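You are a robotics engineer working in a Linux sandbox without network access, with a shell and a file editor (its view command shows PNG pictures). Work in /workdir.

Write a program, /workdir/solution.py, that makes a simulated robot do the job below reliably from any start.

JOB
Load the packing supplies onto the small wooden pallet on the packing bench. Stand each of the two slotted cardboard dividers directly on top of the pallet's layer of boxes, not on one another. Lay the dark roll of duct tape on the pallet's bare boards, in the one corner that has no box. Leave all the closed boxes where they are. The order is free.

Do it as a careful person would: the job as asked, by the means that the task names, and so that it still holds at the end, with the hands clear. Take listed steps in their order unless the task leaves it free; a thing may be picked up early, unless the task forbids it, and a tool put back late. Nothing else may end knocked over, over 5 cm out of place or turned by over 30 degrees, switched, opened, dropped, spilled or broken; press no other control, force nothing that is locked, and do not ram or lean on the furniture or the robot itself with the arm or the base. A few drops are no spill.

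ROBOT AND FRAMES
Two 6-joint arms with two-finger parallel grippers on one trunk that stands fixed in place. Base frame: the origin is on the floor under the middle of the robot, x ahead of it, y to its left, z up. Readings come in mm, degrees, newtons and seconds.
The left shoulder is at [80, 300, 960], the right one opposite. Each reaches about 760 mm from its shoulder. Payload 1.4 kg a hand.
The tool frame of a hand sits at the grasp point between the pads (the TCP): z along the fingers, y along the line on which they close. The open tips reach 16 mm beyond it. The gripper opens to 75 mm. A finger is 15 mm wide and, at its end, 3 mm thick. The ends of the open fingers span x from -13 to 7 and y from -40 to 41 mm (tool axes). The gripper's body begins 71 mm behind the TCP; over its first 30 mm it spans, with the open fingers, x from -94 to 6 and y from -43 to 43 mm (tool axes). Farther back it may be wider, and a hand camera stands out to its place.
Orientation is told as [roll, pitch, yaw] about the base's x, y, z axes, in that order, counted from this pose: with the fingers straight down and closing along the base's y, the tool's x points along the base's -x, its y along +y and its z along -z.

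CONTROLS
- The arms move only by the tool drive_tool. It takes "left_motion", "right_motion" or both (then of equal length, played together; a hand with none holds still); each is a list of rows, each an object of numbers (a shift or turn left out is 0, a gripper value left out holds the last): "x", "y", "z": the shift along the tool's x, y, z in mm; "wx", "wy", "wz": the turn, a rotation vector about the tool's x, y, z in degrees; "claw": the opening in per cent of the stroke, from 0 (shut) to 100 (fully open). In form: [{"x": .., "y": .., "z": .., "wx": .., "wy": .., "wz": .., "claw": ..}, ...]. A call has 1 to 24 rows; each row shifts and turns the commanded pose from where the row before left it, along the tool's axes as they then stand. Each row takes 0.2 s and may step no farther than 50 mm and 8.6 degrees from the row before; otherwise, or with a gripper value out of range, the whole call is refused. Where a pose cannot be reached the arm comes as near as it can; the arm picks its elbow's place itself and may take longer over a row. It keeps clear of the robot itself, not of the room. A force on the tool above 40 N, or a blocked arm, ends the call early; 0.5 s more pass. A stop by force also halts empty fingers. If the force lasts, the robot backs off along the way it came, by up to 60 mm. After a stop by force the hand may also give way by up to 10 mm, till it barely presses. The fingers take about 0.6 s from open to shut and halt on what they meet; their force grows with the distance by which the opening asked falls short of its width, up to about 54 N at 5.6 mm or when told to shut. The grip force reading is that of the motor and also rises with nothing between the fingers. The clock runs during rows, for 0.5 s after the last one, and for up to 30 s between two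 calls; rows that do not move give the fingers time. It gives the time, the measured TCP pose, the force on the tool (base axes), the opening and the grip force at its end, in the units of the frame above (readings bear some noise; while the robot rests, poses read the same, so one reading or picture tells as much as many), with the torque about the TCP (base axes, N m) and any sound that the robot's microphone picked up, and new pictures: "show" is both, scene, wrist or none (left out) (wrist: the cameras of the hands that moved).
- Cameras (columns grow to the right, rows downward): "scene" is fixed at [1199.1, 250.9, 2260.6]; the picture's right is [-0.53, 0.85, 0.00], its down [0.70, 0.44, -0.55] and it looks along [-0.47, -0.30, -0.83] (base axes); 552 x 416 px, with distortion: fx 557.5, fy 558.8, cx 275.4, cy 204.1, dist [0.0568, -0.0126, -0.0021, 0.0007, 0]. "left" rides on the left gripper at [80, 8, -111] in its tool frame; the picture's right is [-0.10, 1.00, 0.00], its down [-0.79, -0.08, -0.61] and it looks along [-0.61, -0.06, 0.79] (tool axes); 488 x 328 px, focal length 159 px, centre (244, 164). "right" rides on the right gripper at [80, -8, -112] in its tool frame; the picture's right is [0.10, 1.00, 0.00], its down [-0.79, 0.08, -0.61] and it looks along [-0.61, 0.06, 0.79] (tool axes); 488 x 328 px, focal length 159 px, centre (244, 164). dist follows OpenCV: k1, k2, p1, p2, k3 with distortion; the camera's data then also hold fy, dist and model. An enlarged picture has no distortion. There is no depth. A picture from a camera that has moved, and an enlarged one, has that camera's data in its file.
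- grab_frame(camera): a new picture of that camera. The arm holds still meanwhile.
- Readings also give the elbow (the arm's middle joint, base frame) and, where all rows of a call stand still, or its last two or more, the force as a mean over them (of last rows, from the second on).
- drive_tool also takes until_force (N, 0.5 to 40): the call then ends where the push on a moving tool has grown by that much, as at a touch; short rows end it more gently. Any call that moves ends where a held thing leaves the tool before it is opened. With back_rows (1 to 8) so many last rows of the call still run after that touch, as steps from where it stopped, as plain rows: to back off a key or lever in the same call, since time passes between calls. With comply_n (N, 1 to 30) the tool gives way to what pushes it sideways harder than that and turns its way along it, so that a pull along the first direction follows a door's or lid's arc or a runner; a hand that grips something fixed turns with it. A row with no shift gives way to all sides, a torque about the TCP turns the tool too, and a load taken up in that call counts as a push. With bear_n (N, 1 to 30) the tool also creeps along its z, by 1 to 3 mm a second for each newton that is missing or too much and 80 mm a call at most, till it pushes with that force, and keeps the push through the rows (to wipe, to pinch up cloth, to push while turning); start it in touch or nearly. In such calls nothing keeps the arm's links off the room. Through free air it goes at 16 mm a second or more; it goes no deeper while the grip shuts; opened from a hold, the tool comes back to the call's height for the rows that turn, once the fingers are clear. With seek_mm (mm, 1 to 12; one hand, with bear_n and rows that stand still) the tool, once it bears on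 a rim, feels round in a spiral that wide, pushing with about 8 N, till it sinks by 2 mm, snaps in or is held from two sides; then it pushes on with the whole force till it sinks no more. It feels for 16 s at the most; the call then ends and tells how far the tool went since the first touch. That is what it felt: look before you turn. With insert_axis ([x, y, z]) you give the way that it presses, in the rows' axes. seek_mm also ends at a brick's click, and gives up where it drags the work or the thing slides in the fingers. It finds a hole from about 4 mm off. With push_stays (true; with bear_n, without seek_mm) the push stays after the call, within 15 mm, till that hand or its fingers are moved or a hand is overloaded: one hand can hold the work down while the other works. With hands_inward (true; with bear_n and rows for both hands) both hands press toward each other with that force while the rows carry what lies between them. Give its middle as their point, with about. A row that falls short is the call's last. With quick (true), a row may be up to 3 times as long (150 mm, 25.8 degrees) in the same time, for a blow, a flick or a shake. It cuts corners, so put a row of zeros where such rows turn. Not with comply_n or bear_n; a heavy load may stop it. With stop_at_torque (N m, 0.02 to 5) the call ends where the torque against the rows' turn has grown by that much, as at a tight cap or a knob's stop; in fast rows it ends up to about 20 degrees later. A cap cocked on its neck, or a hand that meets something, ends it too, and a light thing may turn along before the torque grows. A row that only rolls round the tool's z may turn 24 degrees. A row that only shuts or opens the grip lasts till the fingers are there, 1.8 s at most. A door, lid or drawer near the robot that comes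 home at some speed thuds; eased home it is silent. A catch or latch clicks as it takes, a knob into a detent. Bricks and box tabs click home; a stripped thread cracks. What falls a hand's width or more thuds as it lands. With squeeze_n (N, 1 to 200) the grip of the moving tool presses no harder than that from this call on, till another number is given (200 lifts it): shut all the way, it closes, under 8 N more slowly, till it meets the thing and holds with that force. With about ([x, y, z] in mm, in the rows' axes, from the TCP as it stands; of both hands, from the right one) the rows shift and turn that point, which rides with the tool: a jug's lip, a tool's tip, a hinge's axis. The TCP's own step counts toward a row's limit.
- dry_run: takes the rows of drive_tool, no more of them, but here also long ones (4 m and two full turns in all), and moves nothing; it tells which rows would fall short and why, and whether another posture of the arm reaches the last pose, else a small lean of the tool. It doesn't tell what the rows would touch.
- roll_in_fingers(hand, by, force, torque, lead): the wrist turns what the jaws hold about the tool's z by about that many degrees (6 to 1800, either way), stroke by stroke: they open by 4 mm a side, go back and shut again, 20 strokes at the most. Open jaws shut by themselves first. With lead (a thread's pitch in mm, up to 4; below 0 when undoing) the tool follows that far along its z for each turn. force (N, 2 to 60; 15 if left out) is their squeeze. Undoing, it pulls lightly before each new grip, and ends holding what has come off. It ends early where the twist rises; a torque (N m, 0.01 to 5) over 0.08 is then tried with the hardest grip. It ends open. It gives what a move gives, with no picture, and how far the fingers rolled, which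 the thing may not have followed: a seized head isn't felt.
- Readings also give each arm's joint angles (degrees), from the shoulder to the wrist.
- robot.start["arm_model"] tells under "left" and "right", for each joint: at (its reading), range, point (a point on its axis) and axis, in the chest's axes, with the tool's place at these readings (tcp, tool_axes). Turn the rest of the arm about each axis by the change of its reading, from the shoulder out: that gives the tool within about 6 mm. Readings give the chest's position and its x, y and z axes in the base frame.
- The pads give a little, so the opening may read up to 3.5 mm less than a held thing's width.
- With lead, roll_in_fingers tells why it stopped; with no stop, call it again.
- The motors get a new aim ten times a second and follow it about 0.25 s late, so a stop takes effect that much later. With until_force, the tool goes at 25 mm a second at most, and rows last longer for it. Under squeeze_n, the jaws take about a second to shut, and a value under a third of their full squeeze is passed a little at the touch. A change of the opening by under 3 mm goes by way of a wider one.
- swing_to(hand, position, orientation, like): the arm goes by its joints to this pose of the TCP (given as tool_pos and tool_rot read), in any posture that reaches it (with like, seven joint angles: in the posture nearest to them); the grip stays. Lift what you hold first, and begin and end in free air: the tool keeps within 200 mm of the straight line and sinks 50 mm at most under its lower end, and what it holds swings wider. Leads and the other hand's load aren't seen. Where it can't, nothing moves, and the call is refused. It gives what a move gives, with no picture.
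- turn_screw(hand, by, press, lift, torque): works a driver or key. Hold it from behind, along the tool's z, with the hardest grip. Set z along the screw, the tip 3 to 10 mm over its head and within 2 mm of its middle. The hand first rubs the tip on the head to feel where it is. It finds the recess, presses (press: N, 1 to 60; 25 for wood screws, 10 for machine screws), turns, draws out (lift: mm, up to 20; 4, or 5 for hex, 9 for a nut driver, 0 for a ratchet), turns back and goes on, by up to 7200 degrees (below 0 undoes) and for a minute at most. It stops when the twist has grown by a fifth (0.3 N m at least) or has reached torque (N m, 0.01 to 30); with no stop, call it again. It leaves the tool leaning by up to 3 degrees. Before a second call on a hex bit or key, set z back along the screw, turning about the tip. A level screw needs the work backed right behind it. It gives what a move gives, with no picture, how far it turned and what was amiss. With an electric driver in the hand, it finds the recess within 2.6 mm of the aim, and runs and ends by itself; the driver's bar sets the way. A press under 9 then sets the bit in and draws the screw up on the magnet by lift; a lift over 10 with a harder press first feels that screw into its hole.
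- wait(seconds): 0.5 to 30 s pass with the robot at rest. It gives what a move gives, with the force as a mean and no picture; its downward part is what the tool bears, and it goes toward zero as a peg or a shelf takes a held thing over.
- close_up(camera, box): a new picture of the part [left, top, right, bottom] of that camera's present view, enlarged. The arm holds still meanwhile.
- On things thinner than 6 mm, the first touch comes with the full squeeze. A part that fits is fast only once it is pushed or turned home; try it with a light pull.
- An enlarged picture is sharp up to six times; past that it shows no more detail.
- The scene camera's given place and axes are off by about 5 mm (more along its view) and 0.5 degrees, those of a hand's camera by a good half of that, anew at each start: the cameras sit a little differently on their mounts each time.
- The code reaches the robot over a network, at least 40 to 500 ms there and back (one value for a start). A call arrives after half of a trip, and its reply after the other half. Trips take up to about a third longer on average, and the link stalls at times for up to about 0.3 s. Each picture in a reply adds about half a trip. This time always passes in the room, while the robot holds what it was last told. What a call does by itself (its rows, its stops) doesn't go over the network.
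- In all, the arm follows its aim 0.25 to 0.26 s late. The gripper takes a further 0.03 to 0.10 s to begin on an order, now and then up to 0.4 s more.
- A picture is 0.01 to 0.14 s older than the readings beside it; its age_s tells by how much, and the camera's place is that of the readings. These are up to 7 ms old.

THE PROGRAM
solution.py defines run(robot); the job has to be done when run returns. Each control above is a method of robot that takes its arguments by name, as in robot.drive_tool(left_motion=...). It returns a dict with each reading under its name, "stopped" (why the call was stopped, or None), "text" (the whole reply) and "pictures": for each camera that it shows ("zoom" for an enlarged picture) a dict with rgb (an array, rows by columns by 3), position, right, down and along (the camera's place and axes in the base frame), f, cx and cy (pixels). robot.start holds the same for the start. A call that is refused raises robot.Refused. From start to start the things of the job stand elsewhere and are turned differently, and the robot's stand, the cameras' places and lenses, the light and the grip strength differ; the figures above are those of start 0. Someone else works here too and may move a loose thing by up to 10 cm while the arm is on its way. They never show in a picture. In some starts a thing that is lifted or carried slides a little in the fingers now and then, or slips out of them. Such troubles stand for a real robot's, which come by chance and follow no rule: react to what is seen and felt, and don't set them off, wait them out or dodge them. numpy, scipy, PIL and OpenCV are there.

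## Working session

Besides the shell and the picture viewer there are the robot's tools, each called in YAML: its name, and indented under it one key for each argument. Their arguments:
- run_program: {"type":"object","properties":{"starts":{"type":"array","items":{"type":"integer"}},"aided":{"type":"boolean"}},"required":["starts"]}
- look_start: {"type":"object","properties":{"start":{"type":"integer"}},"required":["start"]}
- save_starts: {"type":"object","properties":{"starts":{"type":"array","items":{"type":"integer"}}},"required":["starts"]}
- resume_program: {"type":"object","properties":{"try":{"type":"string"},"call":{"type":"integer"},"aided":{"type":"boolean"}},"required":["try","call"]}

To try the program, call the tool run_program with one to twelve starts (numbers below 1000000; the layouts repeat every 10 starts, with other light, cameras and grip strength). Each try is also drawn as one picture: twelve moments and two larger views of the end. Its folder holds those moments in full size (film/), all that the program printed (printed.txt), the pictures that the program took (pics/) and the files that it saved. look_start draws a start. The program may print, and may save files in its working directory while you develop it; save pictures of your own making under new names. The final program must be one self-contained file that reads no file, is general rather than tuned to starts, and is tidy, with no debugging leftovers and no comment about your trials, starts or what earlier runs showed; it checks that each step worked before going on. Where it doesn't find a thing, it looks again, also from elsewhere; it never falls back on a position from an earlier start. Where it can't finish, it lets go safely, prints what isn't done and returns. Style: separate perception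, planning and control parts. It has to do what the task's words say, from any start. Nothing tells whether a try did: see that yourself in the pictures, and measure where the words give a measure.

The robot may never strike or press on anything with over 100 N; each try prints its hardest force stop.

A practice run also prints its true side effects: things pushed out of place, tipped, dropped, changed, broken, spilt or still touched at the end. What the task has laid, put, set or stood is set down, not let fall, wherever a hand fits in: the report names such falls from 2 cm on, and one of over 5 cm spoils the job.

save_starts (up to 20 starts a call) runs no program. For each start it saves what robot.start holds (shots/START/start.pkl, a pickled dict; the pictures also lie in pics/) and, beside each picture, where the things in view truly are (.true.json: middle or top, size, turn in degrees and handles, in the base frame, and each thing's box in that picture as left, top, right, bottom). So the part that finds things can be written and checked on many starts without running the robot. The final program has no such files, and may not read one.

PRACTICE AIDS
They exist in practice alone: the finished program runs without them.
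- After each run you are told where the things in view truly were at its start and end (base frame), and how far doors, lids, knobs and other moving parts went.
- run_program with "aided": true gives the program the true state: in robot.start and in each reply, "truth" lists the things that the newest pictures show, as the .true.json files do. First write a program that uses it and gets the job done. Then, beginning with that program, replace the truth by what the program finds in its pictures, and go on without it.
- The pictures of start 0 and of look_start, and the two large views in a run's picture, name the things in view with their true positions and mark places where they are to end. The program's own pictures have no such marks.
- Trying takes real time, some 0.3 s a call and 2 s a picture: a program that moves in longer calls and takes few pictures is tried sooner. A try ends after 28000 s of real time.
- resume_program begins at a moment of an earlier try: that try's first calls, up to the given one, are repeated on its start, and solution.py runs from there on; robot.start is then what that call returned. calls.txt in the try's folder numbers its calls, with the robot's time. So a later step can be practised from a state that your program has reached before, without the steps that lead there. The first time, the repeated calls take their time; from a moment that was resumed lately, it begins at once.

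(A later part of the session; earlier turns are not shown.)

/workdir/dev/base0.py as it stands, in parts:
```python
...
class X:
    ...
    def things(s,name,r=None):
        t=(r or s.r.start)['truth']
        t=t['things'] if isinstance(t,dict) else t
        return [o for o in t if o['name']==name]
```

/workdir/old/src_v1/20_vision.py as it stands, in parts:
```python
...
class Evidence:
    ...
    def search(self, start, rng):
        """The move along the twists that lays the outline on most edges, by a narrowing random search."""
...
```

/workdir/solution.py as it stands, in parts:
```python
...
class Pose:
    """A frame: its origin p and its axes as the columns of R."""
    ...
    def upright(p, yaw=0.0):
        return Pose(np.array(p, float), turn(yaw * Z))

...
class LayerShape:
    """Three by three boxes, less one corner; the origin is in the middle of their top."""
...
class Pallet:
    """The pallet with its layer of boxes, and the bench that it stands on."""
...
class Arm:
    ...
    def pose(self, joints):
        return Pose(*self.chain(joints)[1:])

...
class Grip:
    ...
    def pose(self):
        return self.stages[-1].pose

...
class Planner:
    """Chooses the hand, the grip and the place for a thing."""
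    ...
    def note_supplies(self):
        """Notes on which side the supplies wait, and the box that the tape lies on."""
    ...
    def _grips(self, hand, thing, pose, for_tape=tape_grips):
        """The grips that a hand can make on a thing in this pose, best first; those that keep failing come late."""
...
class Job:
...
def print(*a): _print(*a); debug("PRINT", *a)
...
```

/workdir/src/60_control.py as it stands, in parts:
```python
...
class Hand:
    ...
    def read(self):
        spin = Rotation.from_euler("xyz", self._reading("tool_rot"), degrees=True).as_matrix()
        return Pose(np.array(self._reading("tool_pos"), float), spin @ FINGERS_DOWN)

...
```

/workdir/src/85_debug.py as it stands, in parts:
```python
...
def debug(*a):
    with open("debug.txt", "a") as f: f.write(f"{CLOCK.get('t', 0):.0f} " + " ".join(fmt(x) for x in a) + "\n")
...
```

```bash
cd /workdir && cat src/85_debug.py && cat src/40_arm.py
```

```text
import pickle
np.set_printoptions(precision=1, suppress=True)
LOG = []
CLOCK = {}
def fmt(a):
    if isinstance(a, Fit): return f"<{a.pose.p} yaw {a.pose.yaw:.1f} tilt {a.pose.tilt:.1f} s {a.support:.2f} n {a.extent:.0f}>"
    if isinstance(a, (float, np.floating)): return f"{a:.2f}"
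    if isinstance(a, list): return " ".join(fmt(x) for x in a)
    return str(a)
def debug(*a):
    with open("debug.txt", "a") as f: f.write(f"{CLOCK.get('t', 0):.0f} " + " ".join(fmt(x) for x in a) + "\n")
_print = print
def print(*a): _print(*a); debug("PRINT", *a)
def overlay(view, items):
    im = view.rgb[:, :, ::-1].copy()
    for shape, pose, col in items:
        e = shape.seen_from(pose.local(view.pose.p)); e = e[view.depth(pose(middles(e))) > 15]
        for p, q in zip(view.project(pose(e[:, :3])), view.project(pose(e[:, 3:6]))):
            p, q = p + (q - p) * .25, p + (q - p) * .75
            if np.abs([p, q]).max() < 5000: cv2.line(im, tuple((p * 16).astype(int)), tuple((q * 16).astype(int)), col, 1, cv2.LINE_AA, 4)
    return im
def debug_fit(what, shape, guess, fit, view, hand=None):
    k = len(LOG); LOG.append(0)
    debug(what, k, getattr(shape, "name", "layer"), fit, "moved", fit.pose.p - guess.p, *(["tcp in thing", fit.pose.local(hand.pose.p)] if hand else []))
    cv2.imwrite(f"fit{k:03d}.jpg", overlay(view, [(shape, guess, (0, 0, 255)), (shape, fit.pose, (0, 255, 0))]))
def debug_truth(job, thing, hand):
    if not job.eyes.scene.link.robot.start.get("truth"): return
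    r = job.eyes.scene.link.robot.close_up(camera="scene", box=job.eyes.scene.whole.window(hand.pose.p[None], 60))
    if r.get("truth"): debug("TRUE", [(o["centre"], o["yaw"], o["tilt"]) for o in r["truth"] if thing.name in o["name"]])
def debug_grip(job, hand, thing, grip):
    debug("grip miss", thing.pose.local(hand.pose.p) - grip.pose.p, turn_vector(hand.pose.R @ (thing.pose @ grip.pose).R.T), "thing", thing.pose.p)
    debug_truth(job, thing, hand)


_drive0 = Hand._drive
def _drive1(self, rows, **o):
    try: _drive0(self, rows, **o)
    finally:
        r = self.link.readings
        CLOCK['t'] = r['time_s']
        with open("moves.txt", "a") as f: f.write(f"{r['time_s']} {self.side} n{len(rows)} true {self.pose.p} aim {self.arm.pose(self.command).p} op {self.opening} ff {self._reading('finger_force')} F {self._reading('contact_force')} q {self.joints.round(2).tolist()} lead {(self.command - self.joints).round(2).tolist()} {r['stopped'] or ''} {[k for k in r['text'].split(chr(10)) if ':' not in k or 'sound' in k or 'hear' in k]}\n")
Hand._drive = _drive1



# ======================================================================================
# Planning: the arm and its paths
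# ======================================================================================

LEAST_BEND = np.radians(10)  # the arm's own control falters with a straighter elbow


def six(joints):
    """The six joints that an arm has, of the seven that readings list."""
    return np.delete(np.array(joints, float), 2, axis=0)


def tool_axes(heading, pitch):
    """Tool axes with the fingers swung `pitch` up from straight down toward `heading`, closing level."""
    return turn(heading * Z) @ turn(-pitch * Y) @ FINGERS_DOWN


class Arm:
    """Closed-form kinematics: a yaw joint, three pitch joints, a sideways joint and a roll joint."""

    def __init__(self, start, side):
        model = start["arm_model"][side]
        points, axes = six(model["point"]) + start["chest position"], six(model["axis"])
        tcp = np.array(model["tcp"]) + start["chest position"]
        tool = Rotation.from_matrix(np.array(model["tool_axes"]).T).as_matrix()
        wrist = points[4] + axes[4] * ((points[5] - points[4]) @ axes[4])
        self.base = np.array([*points[0, :2], points[1, 2]])
        self.lengths = np.linalg.norm(np.diff([self.base, *points[1:4], wrist], axis=0), axis=1)
        self.offset = (tcp - wrist) @ tool
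        self.low, self.high = six(model["range"]).T
        angles = self._angles(tcp, tool)[0]
        left = turn(angles[0] * Z) @ Y
        sideways = np.cross(wrist - points[3], left)
        self.sign = np.sign(np.einsum("jk,jk->j", axes, [Z, left, left, left, sideways, tool[:, 2]]))
        self.zero = six(model["at"]) - self.sign * angles
        self.low[2] = max(self.low[2], self.zero[2] + np.degrees(LEAST_BEND) - 1)
        self.camera = Pose(tcp, tool).local(start["pictures"][side]["position"])

    def _angles(self, p, R):
        lead, upper, fore, link = self.lengths
        wrist = p - R @ self.offset - self.base
        heading = np.arctan2(wrist[..., 1], wrist[..., 0])
        ahead = np.stack([np.cos(heading), np.sin(heading), 0 * heading], -1)
        z = R[..., 2]
        pitch = np.arctan2((z * ahead).sum(-1), z[..., 2])
        pitch = np.where(pitch < -np.pi / 2, pitch + 2 * np.pi, pitch)
        sideways = np.arcsin(np.clip((z * np.cross(Z, ahead)).sum(-1), -1, 1))
        x = np.cos(pitch)[..., None] * ahead - np.sin(pitch)[..., None] * Z
        roll = np.arctan2((R[..., 0] * np.cross(z, x)).sum(-1), (R[..., 0] * x).sum(-1))
        out = np.linalg.norm(wrist[..., :2], axis=-1) - lead - link * np.sin(pitch)
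        up = wrist[..., 2] - link * np.cos(pitch)
        span = np.hypot(out, up)
        bend = np.arccos(np.clip((span ** 2 - upper ** 2 - fore ** 2) / (2 * upper * fore), -1, np.cos(LEAST_BEND)))
        shoulder = np.arctan2(out, up) - np.arctan2(fore * np.sin(bend), upper + fore * np.cos(bend))
        angles = np.stack([heading, shoulder, bend, pitch - shoulder - bend, sideways, roll], -1)
        return np.degrees(angles), (upper + fore) * np.cos(LEAST_BEND / 2) - span

    def solve(self, p, R):
        """Joint angles for poses, or for the nearest in reach, and the slack left of reach (mm) and range (degrees)."""
        angles, spare = self._angles(p, R)
        joints = self.zero + self.sign * angles
        return joints, np.minimum(spare, np.minimum(joints - self.low, self.high - joints).min(-1))

    def joints(self, pose):
        return self.solve(pose.p, pose.R)[0]

    def chain(self, joints):
        """Shoulder, elbow, wrist pitch joint and wrist, the tool's place and its axes."""
        angles = np.radians((joints - self.zero) * self.sign)[..., None]
        heading, sideways, roll = angles[..., 0, :], angles[..., 4, :], angles[..., 5, :]
        ahead = np.cos(heading) * X + np.sin(heading) * Y
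        pitches = np.cumsum(angles[..., 1:4, :], axis=-2)
        ways = np.sin(pitches) * ahead[..., None, :] + np.cos(pitches) * Z
        links = np.concatenate([ahead[..., None, :], ways], -2) * self.lengths[:, None]
        points = self.base + np.cumsum(links, axis=-2)
        z = np.cos(sideways) * ways[..., 2, :] + np.sin(sideways) * np.cross(Z, ahead)
        x = np.cos(pitches[..., 2, :]) * ahead - np.sin(pitches[..., 2, :]) * Z
        x = np.cos(roll) * x + np.sin(roll) * np.cross(z, x)
        R = np.stack([x, np.cross(z, x), z], -1)
        return points, points[..., 3, :] + R @ self.offset, R

    def pose(self, joints):
        return Pose(*self.chain(joints)[1:])

    def sweep(self, start, end, step, turn_step):
        """Postures from one to another, evenly spaced so that the tool's steps are no larger than these."""
        _, p, R = self.chain(np.linspace(start, end, 9))
        shifts, turns = np.diff(p, axis=0), turn_vector(R[1:] @ np.swapaxes(R[:-1], 1, 2))
        longest = np.linalg.norm([shifts / step, turns / turn_step], axis=-1).max()
        return np.linspace(start, end, int(8 * longest) + 2)

    def twists(self, joints):
        """For each joint, the twist about the tool's place that one degree of it makes."""
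        pose = self.pose(joints)
        return np.array([10 * pose.twist_to(self.pose(joints + nudge), pose.p) for nudge in np.eye(6) / 10])

    def hand_balls(self, opening):
        """Fingers, gripper body, wrist and camera as rows of place in the tool frame and radius."""
        finger = [[-3, 2, 10, 6], [-4, 4, -4, 9], [-8, 6, -20, 12], [-13, 8, -38, 16], [-18, 10, -58, 20]]
        balls = [[x, side * (opening / 2 + y), z, r] for x, y, z, r in finger for side in (-1, 1)]
        balls += [[x, y, -84, 20] for x in (-12, -45, -78) for y in (-32, 0, 32)]
        balls += [[-44, 0, -125, 34], [-44, 0, -166, 38], [-100, 0, -166, 38], [*self.camera, 16], [40, 0, -125, 12]]
        return np.array(balls, float)

    def body(self, joints, opening):
        """The arm with its hand as spheres, for one posture or for each of many."""
        points, p, R = self.chain(joints)
        shares = np.linspace(0, 1, 6)[1:, None]
        links = [points[..., k:k + 1, :] * (1 - shares) + points[..., k + 1:k + 2, :] * shares for k in (0, 1)]
        hand = self.hand_balls(opening)
        centres = np.concatenate([*links, p[..., None, :] + hand[:, :3] @ np.swapaxes(R, -1, -2)], -2)
        return Balls(centres, np.concatenate([np.full(10, 42.0), hand[:, 3]]))


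class Space:
    """Where one arm may move: among these solids, with this opening and perhaps a load (points in the tool frame).

    A way is a list of postures; on each leg between two of them all joints turn evenly.
    `hazard` tells for places of the load how bad it would be to lose it there.
    """

    def __init__(self, arm, solids, opening, load=None, hazard=None):
        self.arm, self.solids, self.opening, self.hazard = arm, solids, opening, hazard
        self.load = np.zeros((0, 3)) if load is None else load
        self.rng = np.random.default_rng(0)

    def gaps(self, joints):
        """For one posture or each of many, how far each part of the arm and the load is from the nearest solid."""
        body, (_, p, R) = self.arm.body(joints, self.opening), self.arm.chain(joints)
        points = np.concatenate([body.centres, p[..., None, :] + self.load @ np.swapaxes(R, -1, -2)], -2)
        radii = np.concatenate([body.radii, np.zeros(len(self.load))])
        return np.min([solid.distance(points) for solid in self.solids], 0) - radii

    def room(self, poses):
        """The least slack and the least gap of the arm at these poses; no gap if one is out of reach."""
        joints, slack = self.arm.solve(np.array([pose.p for pose in poses]), np.array([pose.R for pose in poses]))
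        return slack.min(), self.gaps(joints).min() if slack.min() > 0 else 0.0

    def passable(self, way):
        return self._clear(way, self._test(way[0], way[-1], 15.0))

    def route(self, start, goal):
        """A clear way from one posture to another, or None."""
        for margin in (35.0, 20.0, 10.0):
            free = self._test(start, goal, margin)
            way = [start, goal] if self._clear([start, goal], free) else self._connect(start, goal, free)
            if way:
                return self._improve(way, free)
        return None

    def _test(self, start, goal, margin):
        """A test for postures: `margin` off all solids, or toward the way's ends as far off as these are."""
        ends = [(self.arm.pose(joints).p, self.gaps(joints)) for joints in (start, goal)]
        growth = np.r_[np.full(len(ends[0][1]) - len(self.load), 0.12), np.full(len(self.load), 0.3)]

        def free(joints):
            p, least = self.arm.chain(joints)[1], margin
            for place, gaps in ends:
                away = np.linalg.norm(p - place, axis=1)
                least = np.minimum(least, gaps - 2 + growth * np.maximum(away - 25, 0)[:, None])
            return (self.gaps(joints) >= least).all(1)
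        return free

    def _clear(self, way, free):
        return all(free(self.arm.sweep(a, b, 15.0, 4.0)).all() for a, b in zip(way, way[1:]))

    def _cost(self, start, end):
        """How long and how hazardous a leg is, or each of many."""
        _, p, R = self.arm.chain(np.linspace(start, end, 5))
        length = np.linalg.norm(np.diff(p, axis=0), axis=-1).sum(0) + np.linalg.norm(end - start, axis=-1)
        hazard = self.hazard(p + R @ self.load.mean(0)).mean(0) if self.hazard else 0.0
        return (40 + length) * (1 + hazard)

    def _near(self, joints, scale, rise=0.0):
        """Random postures near these, as far as they are well in reach; a load stays as level as it is."""
        _, p, R = self.arm.chain(joints)
        spread = scale * self.rng.normal([0, 0, rise, 0, 0], [80, 70, 70, 12, 12], (len(joints), 5))
        R = turn(spread[:, 3:4] * Z) @ R @ turn(spread[:, 4:] * Y * (len(self.load) == 0))
        joints, slack = self.arm.solve(p + spread[:, :3], R)
        return joints[slack > 6]

    def _connect(self, start, goal, free):
        """A cheap way by random stops (A*, testing each leg only when it comes up), or None."""
        shares, scales = self.rng.uniform([-0.2, 0.3], [1.2, 1.3], (4000, 2)).T[..., None]
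        stops = self._near(start + np.clip(shares, 0, 1) * (goal - start), scales, rise=80.0)
        stops = stops[free(stops)]
        spaced = np.sort(np.unique(self.arm.chain(stops)[1] // 45, axis=0, return_index=True)[1])
        stops = np.vstack([start, goal, stops[spaced[:300]]])
        to_goal, queue, reached = self._cost(stops, goal), [(0.0, 0.0, [0])], set()
        while queue:
            _, cost, way = heapq.heappop(queue)
            if way[-1] in reached or not self._clear(stops[way[-2:]], free):
                continue
            if way[-1] == 1:
                return list(stops[way])
            reached.add(way[-1])
            costs = cost + self._cost(stops[way[-1]], stops)
            for k in {1, *np.argsort(costs)[:30]} - reached:
                heapq.heappush(queue, (costs[k] + to_goal[k] * (k != 1), costs[k], way + [k]))
        return None

    def _improve(self, way, free):
        """Drops the stops that a way can do without, and shifts the others while that makes it cheaper."""
        for scale in (0.5, 0.3, 0.3, 0.15, 0.15):
            for k in range(len(way) - 2, 0, -1):
                before, after = way[k - 1], way[k + 1]
                stops = np.vstack([way[k], self._near(np.tile(way[k], (40, 1)), scale)])
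                costs = self._cost(before, stops) + self._cost(stops, after)
                if self._cost(before, after) < costs[0] and self._clear([before, after], free):
                    del way[k]
                    continue
                better = [stops[i] for i in np.argsort(costs) if costs[i] < costs[0]]
                way[k] = next((stop for stop in better if self._clear([before, stop, after], free)), way[k])
        return way
```

```bash
cd /workdir && sed -n 1,45p src/10_geometry.py; for r in 040_start245:246:258 040_start245:294:305 040_start215:248:258 039_start135:376:395; do IFS=: read d a b <<<"$r"; echo "== $r"; awk -v a=$a -v b=$b '$1>=a && $1<=b' runs/$d/moves.txt | cut -c1-230; done
```

```text
"""Load a small pallet: two dividers onto its layer of boxes, a roll of tape into its free corner.

The file has four parts: perception (where things and hands are), planning (grips, places and
paths), control (moving one hand) and the job itself. Lengths are in mm, angles in degrees.
"""
import heapq
from contextlib import contextmanager
from dataclasses import dataclass
from functools import partial
from itertools import permutations, product

import cv2
import numpy as np
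from scipy.spatial.transform import Rotation

# Sizes of the things
BOX = np.array([128.0, 190.0, 110.0])
BOX_PITCH = np.array([134.0, 198.0])
PALLET = np.array([400.0, 600.0, 100.0])
DIVIDER = np.array([164.0, 246.0, 150.0])
CROSS_PANEL_Y, PANEL_THICKNESS = 41.0, 2.0
TAPE_RADIUS, CORE_RADIUS, HOLE_RADIUS, TAPE_HEIGHT = 57.5, 41.0, 38.0, 48.0

X, Y, Z = np.eye(3)
FINGERS_DOWN = np.diag([-1.0, 1.0, -1.0])


# ======================================================================================
# Geometry
# ======================================================================================

def unit(v):
    return v / np.maximum(np.linalg.norm(v, axis=-1, keepdims=True), 1e-9)


def turn(vector):
    """Matrix of a rotation vector, or of each of many."""
    return Rotation.from_rotvec(vector, degrees=True).as_matrix()


def turn_vector(matrix):
    return Rotation.from_matrix(matrix).as_rotvec(degrees=True)


def wrap(angle, period=360.0):
== 040_start245:246:258
246.2 left n2 true [ 748.   204.6 1014.3] aim [ 749.3  204.3 1026. ] op 0.0 ff 41.9 F [13.2, -1.9, 2.7] q [8.53, 52.0, 45.01, 9.27, 90.73, -0.69] lead [-0.03, -0.16, -1.39, 0.37, -0.16, 0.09]  []
248.6 left n1 true [ 748.2  205.1 1012.7] aim [ 749.6  204.8 1024.7] op 0.0 ff 41.5 F [6.2, 0.4, 1.5] q [8.57, 52.09, 44.85, 9.44, 90.87, -0.66] lead [-0.07, -0.24, -1.23, 0.2, -0.29, 0.05]  []
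249.9 left n3 true [ 742.9  204.8 1011.4] aim [ 742.   204.9 1022. ] op 0.0 ff 41.5 F [15.3, -1.8, 3.2] q [8.65, 49.81, 49.47, 6.89, 90.85, -0.66] lead [-0.06, -0.97, 0.19, -0.2, -0.23, 0.07]  []
251.2 left n3 true [ 733.9  207.5 1014.1] aim [ 732.5  208.2 1023.8] op 0.0 ff 41.5 F [8.4, -1.5, 1.3] q [8.52, 46.61, 54.64, 4.93, 90.82, -0.67] lead [-0.12, -1.15, 0.67, -0.5, -0.32, 0.06]  []
252.4 left n3 true [ 726.9  206.4 1016. ] aim [ 723.9  206.2 1023.4] op 0.0 ff 41.9 F [8.1, -1.1, 1.9] q [8.63, 44.24, 58.64, 3.0, 90.52, -0.65] lead [0.02, -1.41, 1.44, -0.83, -0.12, 0.05]  []
253.6 left n3 true [ 718.9  207.7 1018. ] aim [ 715.6  211.2 1021.4] op 0.0 ff 41.6 F [13.7, -1.7, 2.9] q [8.63, 41.38, 63.83, -0.12, 90.62, -0.65] lead [-0.22, -1.06, 0.97, 0.21, 0.13, -0.01]  []
254.5 left n1 true [ 719.2  209.5 1017.6] aim [ 715.6  211.2 1021.4] op 0.0 ff 41.1 F [5.4, -1.6, 0.5] q [8.45, 41.39, 63.9, -0.21, 90.54, -0.66] lead [-0.05, -1.08, 0.89, 0.29, 0.2, 0.01]  []
255.6 left n2 true [ 716.9  207.2 1021.2] aim [ 715.5  205.7 1033.6] op 0.0 ff 41.4 F [-4.2, 1.3, -3.2] q [8.75, 41.24, 62.67, 1.98, 90.84, -0.62] lead [0.12, -0.79, -0.95, 1.13, -0.08, 0.11]  []
256.4 left n1 true [ 721.1  208.8 1029.9] aim [ 721.3  208.5 1038.3] op 0.0 ff 42.0 F [-1.5, 0.3, -1.4] q [8.53, 41.28, 62.15, 0.65, 90.72, -0.63] lead [-0.02, -0.58, -0.04, -0.42, -0.18, -0.03]  []
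257.7 left n3 true [ 698.7  208.9 1056.8] aim [ 695.8  208.  1061. ] op 0.0 ff 41.7 F [9.2, 0.0, 2.0] q [8.72, 35.08, 66.23, 2.97, 90.41, -0.69] lead [0.11, -0.75, 0.26, 0.49, 0.0, 0.09]  []
== 040_start245:294:305
294.4 left n2 true [ 745.6  206.1 1013.3] aim [ 746.4  208.7 1022.7] op 0.0 ff 41.7 F [-11.3, 1.3, -3.7] q [8.36, 53.28, 40.82, 14.4, 91.44, -0.42] lead [-0.18, -0.45, -0.52, -0.01, 0.05, -0.34]  []
296.9 left n1 true [ 746.6  206.6 1013.8] aim [ 747.2  209.2 1022.3] op 0.0 ff 41.3 F [-4.0, 0.8, -1.5] q [8.36, 53.27, 40.71, 14.41, 91.43, -0.42] lead [-0.18, -0.44, -0.41, -0.03, 0.05, -0.34]  []
298.3 left n4 true [ 738.   206.9 1018.1] aim [ 737.6  207.9 1028.6] op 0.0 ff 41.5 F [9.6, -1.4, 2.0] q [8.44, 49.3, 47.38, 11.3, 91.42, -0.48] lead [-0.09, -1.02, 0.43, -0.59, -0.12, -0.14]  []
299.8 left n3 true [ 728.6  209.4 1014.9] aim [ 729.2  209.3 1025.7] op 0.0 ff 41.5 F [-8.4, 0.0, -4.0] q [8.18, 45.91, 54.05, 8.23, 90.77, -0.51] lead [0.04, -0.67, -0.25, -0.33, 0.16, -0.1]  []
301.2 left n4 true [ 728.3  206.6 1015.1] aim [ 725.3  206.8 1014.4] op 0.0 ff 41.4 F [8.5, -0.3, 2.1] q [8.48, 45.84, 54.22, 8.03, 90.97, -0.57] lead [0.06, -0.13, -0.48, 1.66, 0.18, -0.09]  []
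302.3 left n2 true [ 727.3  209.2 1014.8] aim [ 722.8  210.1 1010.2] op 0.0 ff 41.3 F [6.0, -0.1, 1.2] q [8.3, 45.64, 54.38, 8.36, 91.1, -0.57] lead [0.01, -0.01, -0.47, 2.38, 0.14, -0.0]  []
303.2 left n1 true [ 727.2  208.7 1014.7] aim [ 722.8  210.1 1010.2] op 0.0 ff 41.6 F [0.9, 0.1, -0.8] q [8.36, 45.7, 54.23, 8.55, 91.15, -0.55] lead [-0.05, -0.07, -0.32, 2.2, 0.09, -0.02]  []
304.2 left n2 true [ 723.2  210.  1026.3] aim [ 724.   211.5 1022.6] op 0.0 ff 41.3 F [-6.7, 0.5, -2.3] q [8.28, 45.51, 51.03, 13.04, 91.08, -0.58] lead [-0.14, 0.56, -0.55, 0.45, -0.01, -0.11]  []
== 040_start215:248:258
250.0 left n1 true [ 746.3  204.7 1017.2] aim [ 745.8  204.8 1018.6] op 0.0 ff 38.1 F [1.5, -0.3, 0.3] q [8.2, 53.58, 40.67, 13.94, 90.49, 0.03] lead [-0.0, -0.07, -0.23, 0.34, 0.03, 0.05]  []
251.4 left n4 true [ 736.2  205.6 1017.9] aim [ 735.1  205.2 1026.8] op 0.0 ff 38.2 F [12.8, -2.4, 2.6] q [8.17, 48.59, 50.33, 8.47, 90.12, -0.37] lead [0.06, -1.01, 0.61, -0.59, 0.04, -0.01]  []
252.6 left n3 true [ 727.8  206.5 1019.7] aim [ 725.3  205.3 1025.7] op 0.0 ff 38.2 F [8.4, -1.0, 2.1] q [8.23, 44.79, 57.76, 3.54, 90.27, -0.3] lead [0.15, -1.07, 0.96, -0.45, 0.17, 0.21]  []
253.3 left n1 true [ 727.8  206.5 1019.5] aim [ 725.3  205.3 1025.7] op 0.0 ff 38.2 F [8.2, -1.3, 2.0] q [8.23, 44.79, 57.81, 3.49, 90.27, -0.3] lead [0.15, -1.07, 0.92, -0.4, 0.17, 0.21]  []
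254.1 left n1 true [ 726.   207.  1024.3] aim [ 726.6  207.2 1031.7] op 0.0 ff 39.0 F [-9.3, 0.5, -3.0] q [8.19, 44.64, 56.46, 5.59, 90.23, -0.29] lead [-0.01, 0.02, -1.45, 1.11, 0.04, -0.01]  []
255.0 left n1 true [ 729.   207.3 1030. ] aim [ 730.5  205.9 1042.5] op 0.0 ff 38.9 F [-8.0, 0.8, -4.4] q [8.16, 44.64, 56.36, 4.29, 90.3, -0.38] lead [0.16, -0.37, -0.95, -0.15, 0.23, 0.05]  []
256.2 left n3 true [ 708.7  208.8 1059.7] aim [ 705.6  208.5 1064.9] op 0.0 ff 38.5 F [8.5, -1.2, 2.8] q [8.25, 38.76, 59.69, 6.84, 90.28, -0.22] lead [0.04, -0.91, 0.47, 0.28, -0.09, 0.08]  []
257.3 left n2 true [ 704.   211.3 1050.5] aim [ 703.3  211.8 1053.4] op 0.0 ff 38.7 F [-8.9, 0.7, -4.2] q [8.08, 38.65, 60.11, 8.74, 90.22, -0.24] lead [-0.09, -0.18, -0.34, 0.53, -0.27, -0.17]  []
== 039_start135:376:395
378.6 left n1 true [ 744.9  204.1 1011.6] aim [731.4 206.9 972.8] op 0.0 ff 37.0 F [6.7, -1.5, 3.6] q [8.14, 49.56, 51.22, 5.43, 91.12, 0.12] lead [-0.15, 1.01, 1.13, 5.06, -0.29, 0.06]  []
380.1 left n4 true [ 735.5  204.7 1013.4] aim [721.2 207.  980. ] op 0.0 ff 37.1 F [7.9, -1.6, 4.2] q [8.21, 46.19, 57.06, 2.76, 91.18, 0.17] lead [-0.06, 0.15, 2.11, 4.14, -0.12, 0.03]  []
381.5 left n3 true [ 726.2  206.3 1014.1] aim [711.  209.6 976.9] op 0.0 ff 36.7 F [10.2, -1.8, 3.7] q [8.16, 42.96, 63.01, -0.46, 91.04, 0.09] lead [-0.11, 0.56, 1.62, 5.03, -0.05, -0.0]  []
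382.9 left n3 true [ 716.4  206.5 1014.2] aim [700.7 210.2 973.6] op 0.0 ff 36.8 F [11.3, -2.8, 5.1] q [8.23, 40.24, 67.69, -2.42, 90.91, 0.11] lead [-0.04, 0.86, 1.47, 5.41, 0.36, 0.11]  []
384.5 left n4 true [ 714.4  208.  1011.8] aim [693.8 213.1 960.5] op 0.0 ff 36.3 F [-4.3, 0.4, 2.4] q [8.16, 40.24, 67.31, -0.94, 91.04, 0.07] lead [-0.06, 1.3, 1.64, 6.93, 0.53, 0.11]  []
385.4 left n1 true [ 713.6  206.6 1012.1] aim [692.6 211.7 960.8] op 0.0 ff 36.8 F [0.5, -0.2, 1.9] q [8.32, 40.16, 67.19, -0.54, 91.2, 0.12] lead [-0.03, 1.36, 1.38, 7.35, 0.62, 0.13]  []
386.4 left n1 true [ 712.7  208.3 1011.9] aim [692.4 215.4 961.2] op 0.0 ff 37.1 F [-0.4, -1.1, 2.4] q [8.2, 40.13, 66.89, 0.3, 91.27, 0.18] lead [-0.19, 1.33, 1.57, 6.89, 0.69, -0.03]  []
387.3 left n1 true [ 711.8  207.5 1011.7] aim [691.3 213.  961.8] op 0.0 ff 36.4 F [4.0, 0.2, 4.4] q [8.26, 40.06, 66.79, 0.76, 91.15, 0.05] lead [-0.03, 1.36, 1.36, 7.09, 0.78, -0.01]  []
388.2 left n1 true [ 709.1  208.5 1011.1] aim [690.9 215.  962.2] op 0.0 ff 37.1 F [2.1, -0.8, 3.2] q [8.21, 39.97, 66.1, 2.74, 91.25, 0.32] lead [-0.14, 1.38, 1.96, 5.43, 0.8, -0.02]  []
389.2 left n1 true [ 708.3  207.7 1010.7] aim [688.6 214.1 962.2] op 0.0 ff 36.8 F [5.6, -0.3, 5.9] q [8.27, 39.89, 66.15, 2.97, 91.13, 0.21] lead [-0.16, 1.37, 1.5, 6.45, 0.53, -0.26]  []
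390.1 left n1 true [ 707.6  208.1 1010.6] aim [688.6 214.1 962.2] op 0.0 ff 37.2 F [0.8, -0.1, 3.9] q [8.23, 39.8, 66.19, 3.23, 91.09, 0.21] lead [-0.13, 1.47, 1.47, 6.19, 0.57, -0.25]  []
391.4 left n2 true [ 698.8  207.7 1008.4] aim [691.3 211.5 979.6] op 0.0 ff 37.1 F [-1.2, 1.1, 2.1] q [8.42, 39.64, 64.15, 8.93, 91.26, 0.28] lead [-0.1, 1.41, 0.62, 2.64, 0.53, -0.05]  []
392.6 left n2 true [ 705.2  209.4 1013.7] aim [701.1 212.5 991. ] op 0.0 ff 36.2 F [-7.5, 1.6, 0.1] q [8.24, 39.72, 64.71, 5.88, 91.41, 0.11] lead [-0.17, 1.21, 0.46, 1.68, 0.17, -0.06]  []
393.6 left n1 true [ 706.9  207.2 1013.6] aim [704.8 207.1 994.4] op 0.0 ff 36.5 F [-0.3, 0.4, 2.9] q [8.41, 39.99, 64.68, 5.14, 91.45, 0.27] lead [0.04, 1.03, 0.88, 0.25, -0.0, 0.08]  []
394.5 left n1 true [ 709.9  208.1 1013.3] aim [710.  209.6 998.4] op 0.0 ff 36.6 F [3.7, -0.2, 4.2] q [8.33, 40.24, 65.06, 3.6, 91.52, 0.01] lead [-0.13, 1.04, 0.48, -0.13, -0.01, -0.0]  []
```

```bash
cd /workdir && cat > /tmp/t2.py <<'E'
import pickle,sys,time,numpy as np
from functools import partial
sys.path.insert(0,'/workdir')
import solution as S
class R:
    Refused=Exception
    start=pickle.load(open('/workdir/shots/117/start.pkl','rb'))
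for tx in range(750,815,5):
    ty,px,py=200,660,-300
    j=S.Job(R()); 
    j.pallet=S.Pallet(S.LayerShape((-1,1)),S.Pose.upright([px,py,1070])); j.planner=S.Planner(j.hands,j.pallet,j.things)
    for t,p in zip(j.things,([px+5,py-138,1070],[px+60,py+112,1070],[tx,ty,965])): t.pose,t.seen=S.Pose.upright(p),True
    j.planner.note_supplies(); t=j.things[2]; h=j.hands[1]
    g=j.planner._grips(h,t,t.pose); k=j.planner._grips(h,t,t.pose,partial(S.tape_hooks,pull=25))
    f=lambda g:[(round(x.pitch), round(48-x.pose(S.FINGER_CORNER)[2],1)) for x in g[:1]]
    print(tx, f(g), f(k))
E
python3 /tmp/t2.py
```

```text
750 [(70, np.float64(13.4))] [(64, np.float64(9.0))]
755 [(72, np.float64(12.1))] [(66, np.float64(9.0))]
760 [(74, np.float64(10.9))] [(68, np.float64(9.0))]
765 [(76, np.float64(9.6))] [(68, np.float64(9.0))]
770 [(76, np.float64(9.6))] [(70, np.float64(9.0))]
775 [(78, np.float64(8.3))] [(72, np.float64(9.0))]
780 [(80, np.float64(6.9))] [(74, np.float64(9.0))]
785 [(82, np.float64(5.6))] [(74, np.float64(7.0))]
790 [(82, np.float64(5.6))] [(76, np.float64(7.0))]
795 [(82, np.float64(5.6))] [(76, np.float64(5.0))]
800 [] [(78, np.float64(5.0))]
805 [] [(78, np.float64(5.0))]
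810 [] []
```

```bash
cd /workdir && python3 - <<'E'
import re,glob,json,numpy as np
out=[]
for f in sorted(glob.glob('runs/0[234]*_start*/debug.txt')):
    L=open(f).read().splitlines(); st=int(re.search(r'start(\d+)',f).group(1))
    if int(f[5:8])<26: continue
    cur=None
    for i,l in enumerate(L):
        m=re.search(r'plan (\w+) \[([^\]]*)\] (\w+) .*pitch ([\d.]+) (\S+)',l)
        if m: cur=(m.group(1),m.group(2),float(m.group(4)),m.group(5)!='None')
        m=re.match(r'\d+ grip ([\d.]+) ',l)
        if m and cur and cur[0]=='tape' and cur[3]:
            res='ok'
            for x in L[i+1:]:
                if 'survey' in x: break
                if 'PRINT' in x: res=x.split('PRINT')[1][:30]+('..left' if 'left the' in x else ''); break
            out.append((cur[2],st%10,f[5:17],m.group(1),cur[1],res))
for o in sorted(out): print(o)
E
python3 - <<'E'
import json,glob,numpy as np
seen=set()
for f in sorted(glob.glob('/workdir/shots/*/pics/*scene*.true.json')):
    st=int(f.split('/')[3])
    if st%10 in seen: continue
    seen.add(st%10)
    T=json.load(open(f)); T=T if isinstance(T,list) else T.get('things',T)
    tp=[o for o in T if 'tape' in o['name']]
    if not tp: continue
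    c=np.array(tp[0]['centre']); bx=min((o for o in T if 'tape' not in o['name']),key=lambda o:np.linalg.norm(np.array(o['centre'])-c))
    print(st,c,bx['name'],np.round(np.array(bx['centre'])-c,1),bx.get('size'),bx.get('yaw'))
E
```

```text
(30.0, 3, '031_start133', '21.20', '468.3 -22.5 952.7', 'ok')
(30.0, 9, '029_start129', '19.60', '453.5  13.1 954.7', 'ok')
(32.0, 6, '031_start136', '21.10', '452.   37.  954.7', 'ok')
(34.0, 7, '040_start177', '21.60', '555.9 119.6 852.3', 'ok')
(36.0, 1, '029_start121', '20.50', '518.8 186.1 853.6', ' Setback: the left hand fell s')
(36.0, 1, '029_start131', '19.60', '509.3 136.7 858.1', 'ok')
(36.0, 1, '029_start131', '20.90', '471.9 135.7 856.8', ' Setback: the left hand fell s')
(36.0, 1, '029_start131', '21.60', '472.8 131.9 857.2', 'ok')
(36.0, 2, '029_start122', '21.70', '516.4 139.6 849.7', ' Setback: the left hand fell s')
(36.0, 3, '029_start123', '21.00', '406.5 268.4 856.1', 'ok')
(36.0, 3, '029_start123', '21.40', '475.2 137.5 852.5', 'ok')
(36.0, 4, '029_start124', '21.20', '442.9 155.7 851.3', 'ok')
(36.0, 4, '029_start124', '21.40', '450.4 152.5 850.2', ' Setback: the left hand was st..left')
(38.0, 1, '031_start141', '20.20', '588.  170.9 853.5', 'ok')
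(38.0, 2, '031_start132', '20.80', '505.6 154.  855.5', 'ok')
(38.0, 2, '031_start142', '20.90', '540.3 196.  859.1', 'ok')
(38.0, 4, '031_start134', '20.70', '466.1  98.4 852.1', 'ok')
(38.0, 7, '028_start117', '20.80', '547.9 140.6 858.1', 'ok')
(38.0, 7, '029_start127', '21.30', '483.4 142.8 853.3', ' Setback: the left hand fell s')
(38.0, 7, '031_start137', '21.10', '508.8 114.1 855.7', 'ok')
(38.0, 7, '035_start117', '21.20', '615.2 221.2 857.8', 'ok')
(38.0, 8, '029_start128', '21.10', '471.1 141.4 852. ', 'ok')
(38.0, 8, '031_start138', '20.20', '491.  129.1 853.4', 'ok')
(38.0, 9, '031_start139', '20.60', '463.7 127.  855.4', ' Setback: the left hand was st..left')
(38.0, 9, '031_start139', '21.40', '558.5 197.9 853.8', 'ok')
(42.0, 5, '039_start185', '21.90', '476.9 160.7 851.8', ' Setback: the right hand fell ')
(44.0, 0, '029_start120', '21.60', '487.7  78.1 852.8', ' Setback: the left hand fell s')
(44.0, 5, '031_start135', '22.00', '505.2 148.3 852.9', 'ok')
(46.0, 4, '026_start104', '20.60', '627.8 153.6 966.2', 'ok')
(50.0, 5, '029_start125', '23.80', '583.8  65.9 859. ', 'ok')
(52.0, 4, '029_start124', '22.50', '673.4 219.5 960. ', ' TEST drop near [ 503.   87. 1')
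(52.0, 5, '039_start135', '23.40', '546.2 222.8 853. ', 'ok')
(54.0, 4, '026_start104', '18.40', '676.3 216.7 967.2', ' Setback: the left hand was st..left')
(54.0, 4, '031_start134', '21.80', '679.2 214.9 961.2', ' TEST drop near [ 453.   50. 1')
(54.0, 4, '032_start144', '22.40', '675.7 211.3 960.2', 'ok')
(54.0, 4, '039_start174', '22.40', '673.8 215.7 967.4', 'ok')
(56.0, 3, '031_start143', '21.90', '689.4 237.2 968.5', 'ok')
(56.0, 8, '026_start108', '23.00', '685.9 202.6 967. ', 'ok')
(56.0, 8, '029_start128', '22.70', '684.5 200.7 961.9', ' TEST drop near [ 448.   80. 1')
(56.0, 8, '031_start138', '22.30', '682.8 202.3 964.4', ' TEST drop near [ 449.   82. 1')
(56.0, 8, '040_start178', '23.60', '681.  201.1 966.9', 'ok')
(62.0, 1, '026_start101', '22.70', '723.1 270.4 964.8', 'ok')
(62.0, 1, '029_start121', '21.40', '719.2 265.4 965.5', ' TEST drop near [ 463.   91. 1')
(62.0, 1, '029_start131', '23.00', '717.7 264.  968.2', ' TEST drop near [ 442.   59. 1')
(62.0, 1, '031_start141', '21.60', '721.1 263.1 963.4', ' TEST drop near [ 590.  126. 1')
(62.0, 3, '026_start103', '24.00', '725.1 260.5 961.5', 'ok')
(62.0, 6, '029_start126', '22.80', '724.  280.2 963.3', ' TEST drop near [ 452.  -62. 1')
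(62.0, 6, '031_start136', '21.90', '724.5 277.1 963.3', ' TEST drop near [ 436.   -9. 1')
(62.0, 9, '026_start109', '21.70', '716.4 209.1 965.3', 'ok')
(62.0, 9, '031_start139', '22.80', '716.8 202.6 966.3', ' Setback: the left hand was st..left')
(62.0, 9, '031_start139', '23.60', '713.3 201.3 967.2', ' TEST drop near [ 463.   84. 1')
(64.0, 3, '029_start123', '22.20', '725.2 254.5 965. ', ' TEST drop near [ 407.   36. 1')
(64.0, 3, '031_start143', '22.60', '728.2 258.5 969.1', ' TEST drop near [ 685.  187. 1')
(64.0, 5, '031_start135', '23.00', '727.5 203.4 958.5', ' TEST drop near [ 484.  -30. 1')
(64.0, 5, '039_start135', '23.00', '731.1 205.7 958.4', ' Setback: the left hand was st..left')
(64.0, 5, '039_start165', '23.40', '615.1 136.7 862.1', 'ok')
(64.0, 6, '026_start106', '22.40', '723.6 279.6 968.9', 'ok')
(64.0, 6, '032_start146', '21.30', '728.6 280.1 970.7', ' Setback: the left hand was st..left')
(64.0, 6, '040_start176', '23.40', '726.4 274.5 967.8', 'ok')
(64.0, 7, '026_start107', '22.30', '720.  184.7 967.7', 'ok')
(64.0, 7, '029_start127', '22.40', '719.4 189.7 970.3', ' TEST drop near [ 421.   15. 1')
(64.0, 7, '031_start137', '20.50', '720.2 185.5 968.3', ' TEST drop near [ 491.  103. 1')
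(64.0, 7, '032_start147', '23.40', '719.3 186.4 968.6', 'ok')
(64.0, 9, '029_start129', '20.90', '719.  200.4 962.2', ' TEST drop near [ 433.  -86. 1')
(66.0, 0, '029_start130', '22.30', '726.3 154.5 961.1', ' The tape sits loosely in the ')
(66.0, 0, '029_start130', '24.10', '721.8 151.1 961.4', ' TEST drop near [ 485.   62. 1')
(66.0, 0, '031_start140', '25.50', '717.8 127.  961.7', 'ok')
(66.0, 3, '031_start133', '23.50', '732.5 259.9 964.6', ' TEST drop near [ 439.  -61. 1')
(66.0, 6, '032_start146', '21.80', '734.  273.9 970.5', ' Setback: the left hand fell s')
(66.0, 7, '028_start117', '20.80', '720.1 188.  971.3', ' Setback: the left hand was st..left')
(66.0, 7, '040_start177', '23.80', '721.8 183.7 965.6', ' Setback: the left hand was st..left')
(68.0, 0, '026_start100', '21.80', '733.  152.6 964.2', 'ok')
(68.0, 0, '029_start120', '23.40', '732.4 154.9 964. ', ' TEST drop near [ 416.  -19. 1')
(68.0, 2, '029_start122', '24.40', '742.5 234.5 966.7', ' The tape sits loosely in the ')
(70.0, 0, '031_start140', '22.80', '736.7 144.6 963.2', ' Setback: the left hand was st..left')
(70.0, 0, '031_start140', '24.50', '735.3 149.  962.3', ' TEST drop near [ 705.  103. 1')
(70.0, 2, '026_start102', '23.00', '747.  236.2 970.3', 'ok')
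(70.0, 2, '029_start122', '22.40', '748.7 237.7 966. ', ' TEST drop near [ 476.  114. 1')
(70.0, 2, '031_start132', '20.30', '745.1 231.7 972.9', ' TEST drop near [ 487.  108. 1')
(70.0, 2, '031_start142', '22.30', '745.  232.1 972.8', ' TEST drop near [ 653.  136. 1')
(70.0, 5, '040_start235', '23.20', '748.9 201.  964. ', 'ok')
(72.0, 5, '032_start145', '21.10', '752.6 203.6 967.5', 'ok')
(72.0, 5, '039_start175', '21.80', '755.4 201.4 961.1', 'ok')
(72.0, 5, '039_start185', '17.60', '759.5 205.3 960.1', ' Setback: the left hand was st..left')
(72.0, 5, '040_start225', '23.40', '760.8 202.  959.8', ' Setback: the left hand was st..left')
(72.0, 5, '040_start225', '23.80', '753.8 203.2 960.8', 'ok')
(74.0, 5, '039_start165', '19.60', '764.3 199.6 961.8', ' Setback: the left hand was st..left')
(74.0, 5, '039_start195', '21.80', '759.2 202.1 960.5', 'ok')
(74.0, 5, '040_start205', '19.70', '762.3 199.7 962.6', ' Setback: the left hand was st..left')
(74.0, 5, '040_start205', '21.40', '762.2 198.1 963.6', 'ok')
(74.0, 5, '040_start215', '22.00', '764.7 201.2 963. ', 'ok')
(76.0, 5, '026_start105', '20.80', '765.2 202.8 962.7', 'ok')
(76.0, 5, '040_start245', '17.70', '765.6 201.7 962.7', ' Setback: the left hand was st..left')
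(78.0, 5, '029_start125', '18.50', '776.  198.7 964.3', ' TEST drop near [ 454.    8. 1')Traceback (most recent call last):
  File "<stdin>", line 10, in <module>
  File "<stdin>", line 10, in <lambda>
KeyError: 'centre'
```

```bash
cd /workdir && python3 - <<'E'
import json,glob,numpy as np
seen=set()
for f in sorted(glob.glob('/workdir/shots/*/pics/*scene*.true.json')):
    st=int(f.split('/')[3])
    if st%10 in seen: continue
    seen.add(st%10)
    T=json.load(open(f)); T=T if isinstance(T,list) else T.get('things',T)
    T=[o for o in T if 'centre' in o]
    tp=[o for o in T if 'tape' in o['name']]
    if not tp: continue
    c=np.array(tp[0]['centre']); bx=min((o for o in T if 'tape' not in o['name']),key=lambda o:np.linalg.norm(np.array(o['centre'])-c))
    print(st,c,bx['name'],np.round(np.array(bx['centre'])-c,1),bx.get('size'),bx.get('yaw'))
E
```

```text
0 [730. 151. 994.] small cardboard divider [-210.   28.  -59.] [246.0, 164.0, 150.0] -90.0
1 [729. 265. 994.] cardboard box [  1. -35. -79.] [190.0, 128.0, 110.0] -90.0
117 [716. 182. 994.] cardboard box [ 14.  48. -79.] [190.0, 128.0, 110.0] -90.0
12 [743. 231. 994.] cardboard box [-13.  -1. -79.] [190.0, 128.0, 110.0] -90.0
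13 [732. 255. 994.] cardboard box [ -2. -25. -79.] [190.0, 128.0, 110.0] -90.0
14 [684. 214. 994.] cardboard box [ -4. -34. -79.] [190.0, 128.0, 110.0] -90.0
15 [776. 200. 994.] cardboard box [  4. -20. -79.] [190.0, 128.0, 110.0] -90.0
16 [722. 276. 994.] cardboard box [  8. -46. -79.] [190.0, 128.0, 110.0] -90.0
18 [682. 201. 994.] cardboard box [ -2. -21. -79.] [190.0, 128.0, 110.0] -90.0
19 [727. 205. 994.] cardboard box [  3.  25. -79.] [190.0, 128.0, 110.0] -90.0
```

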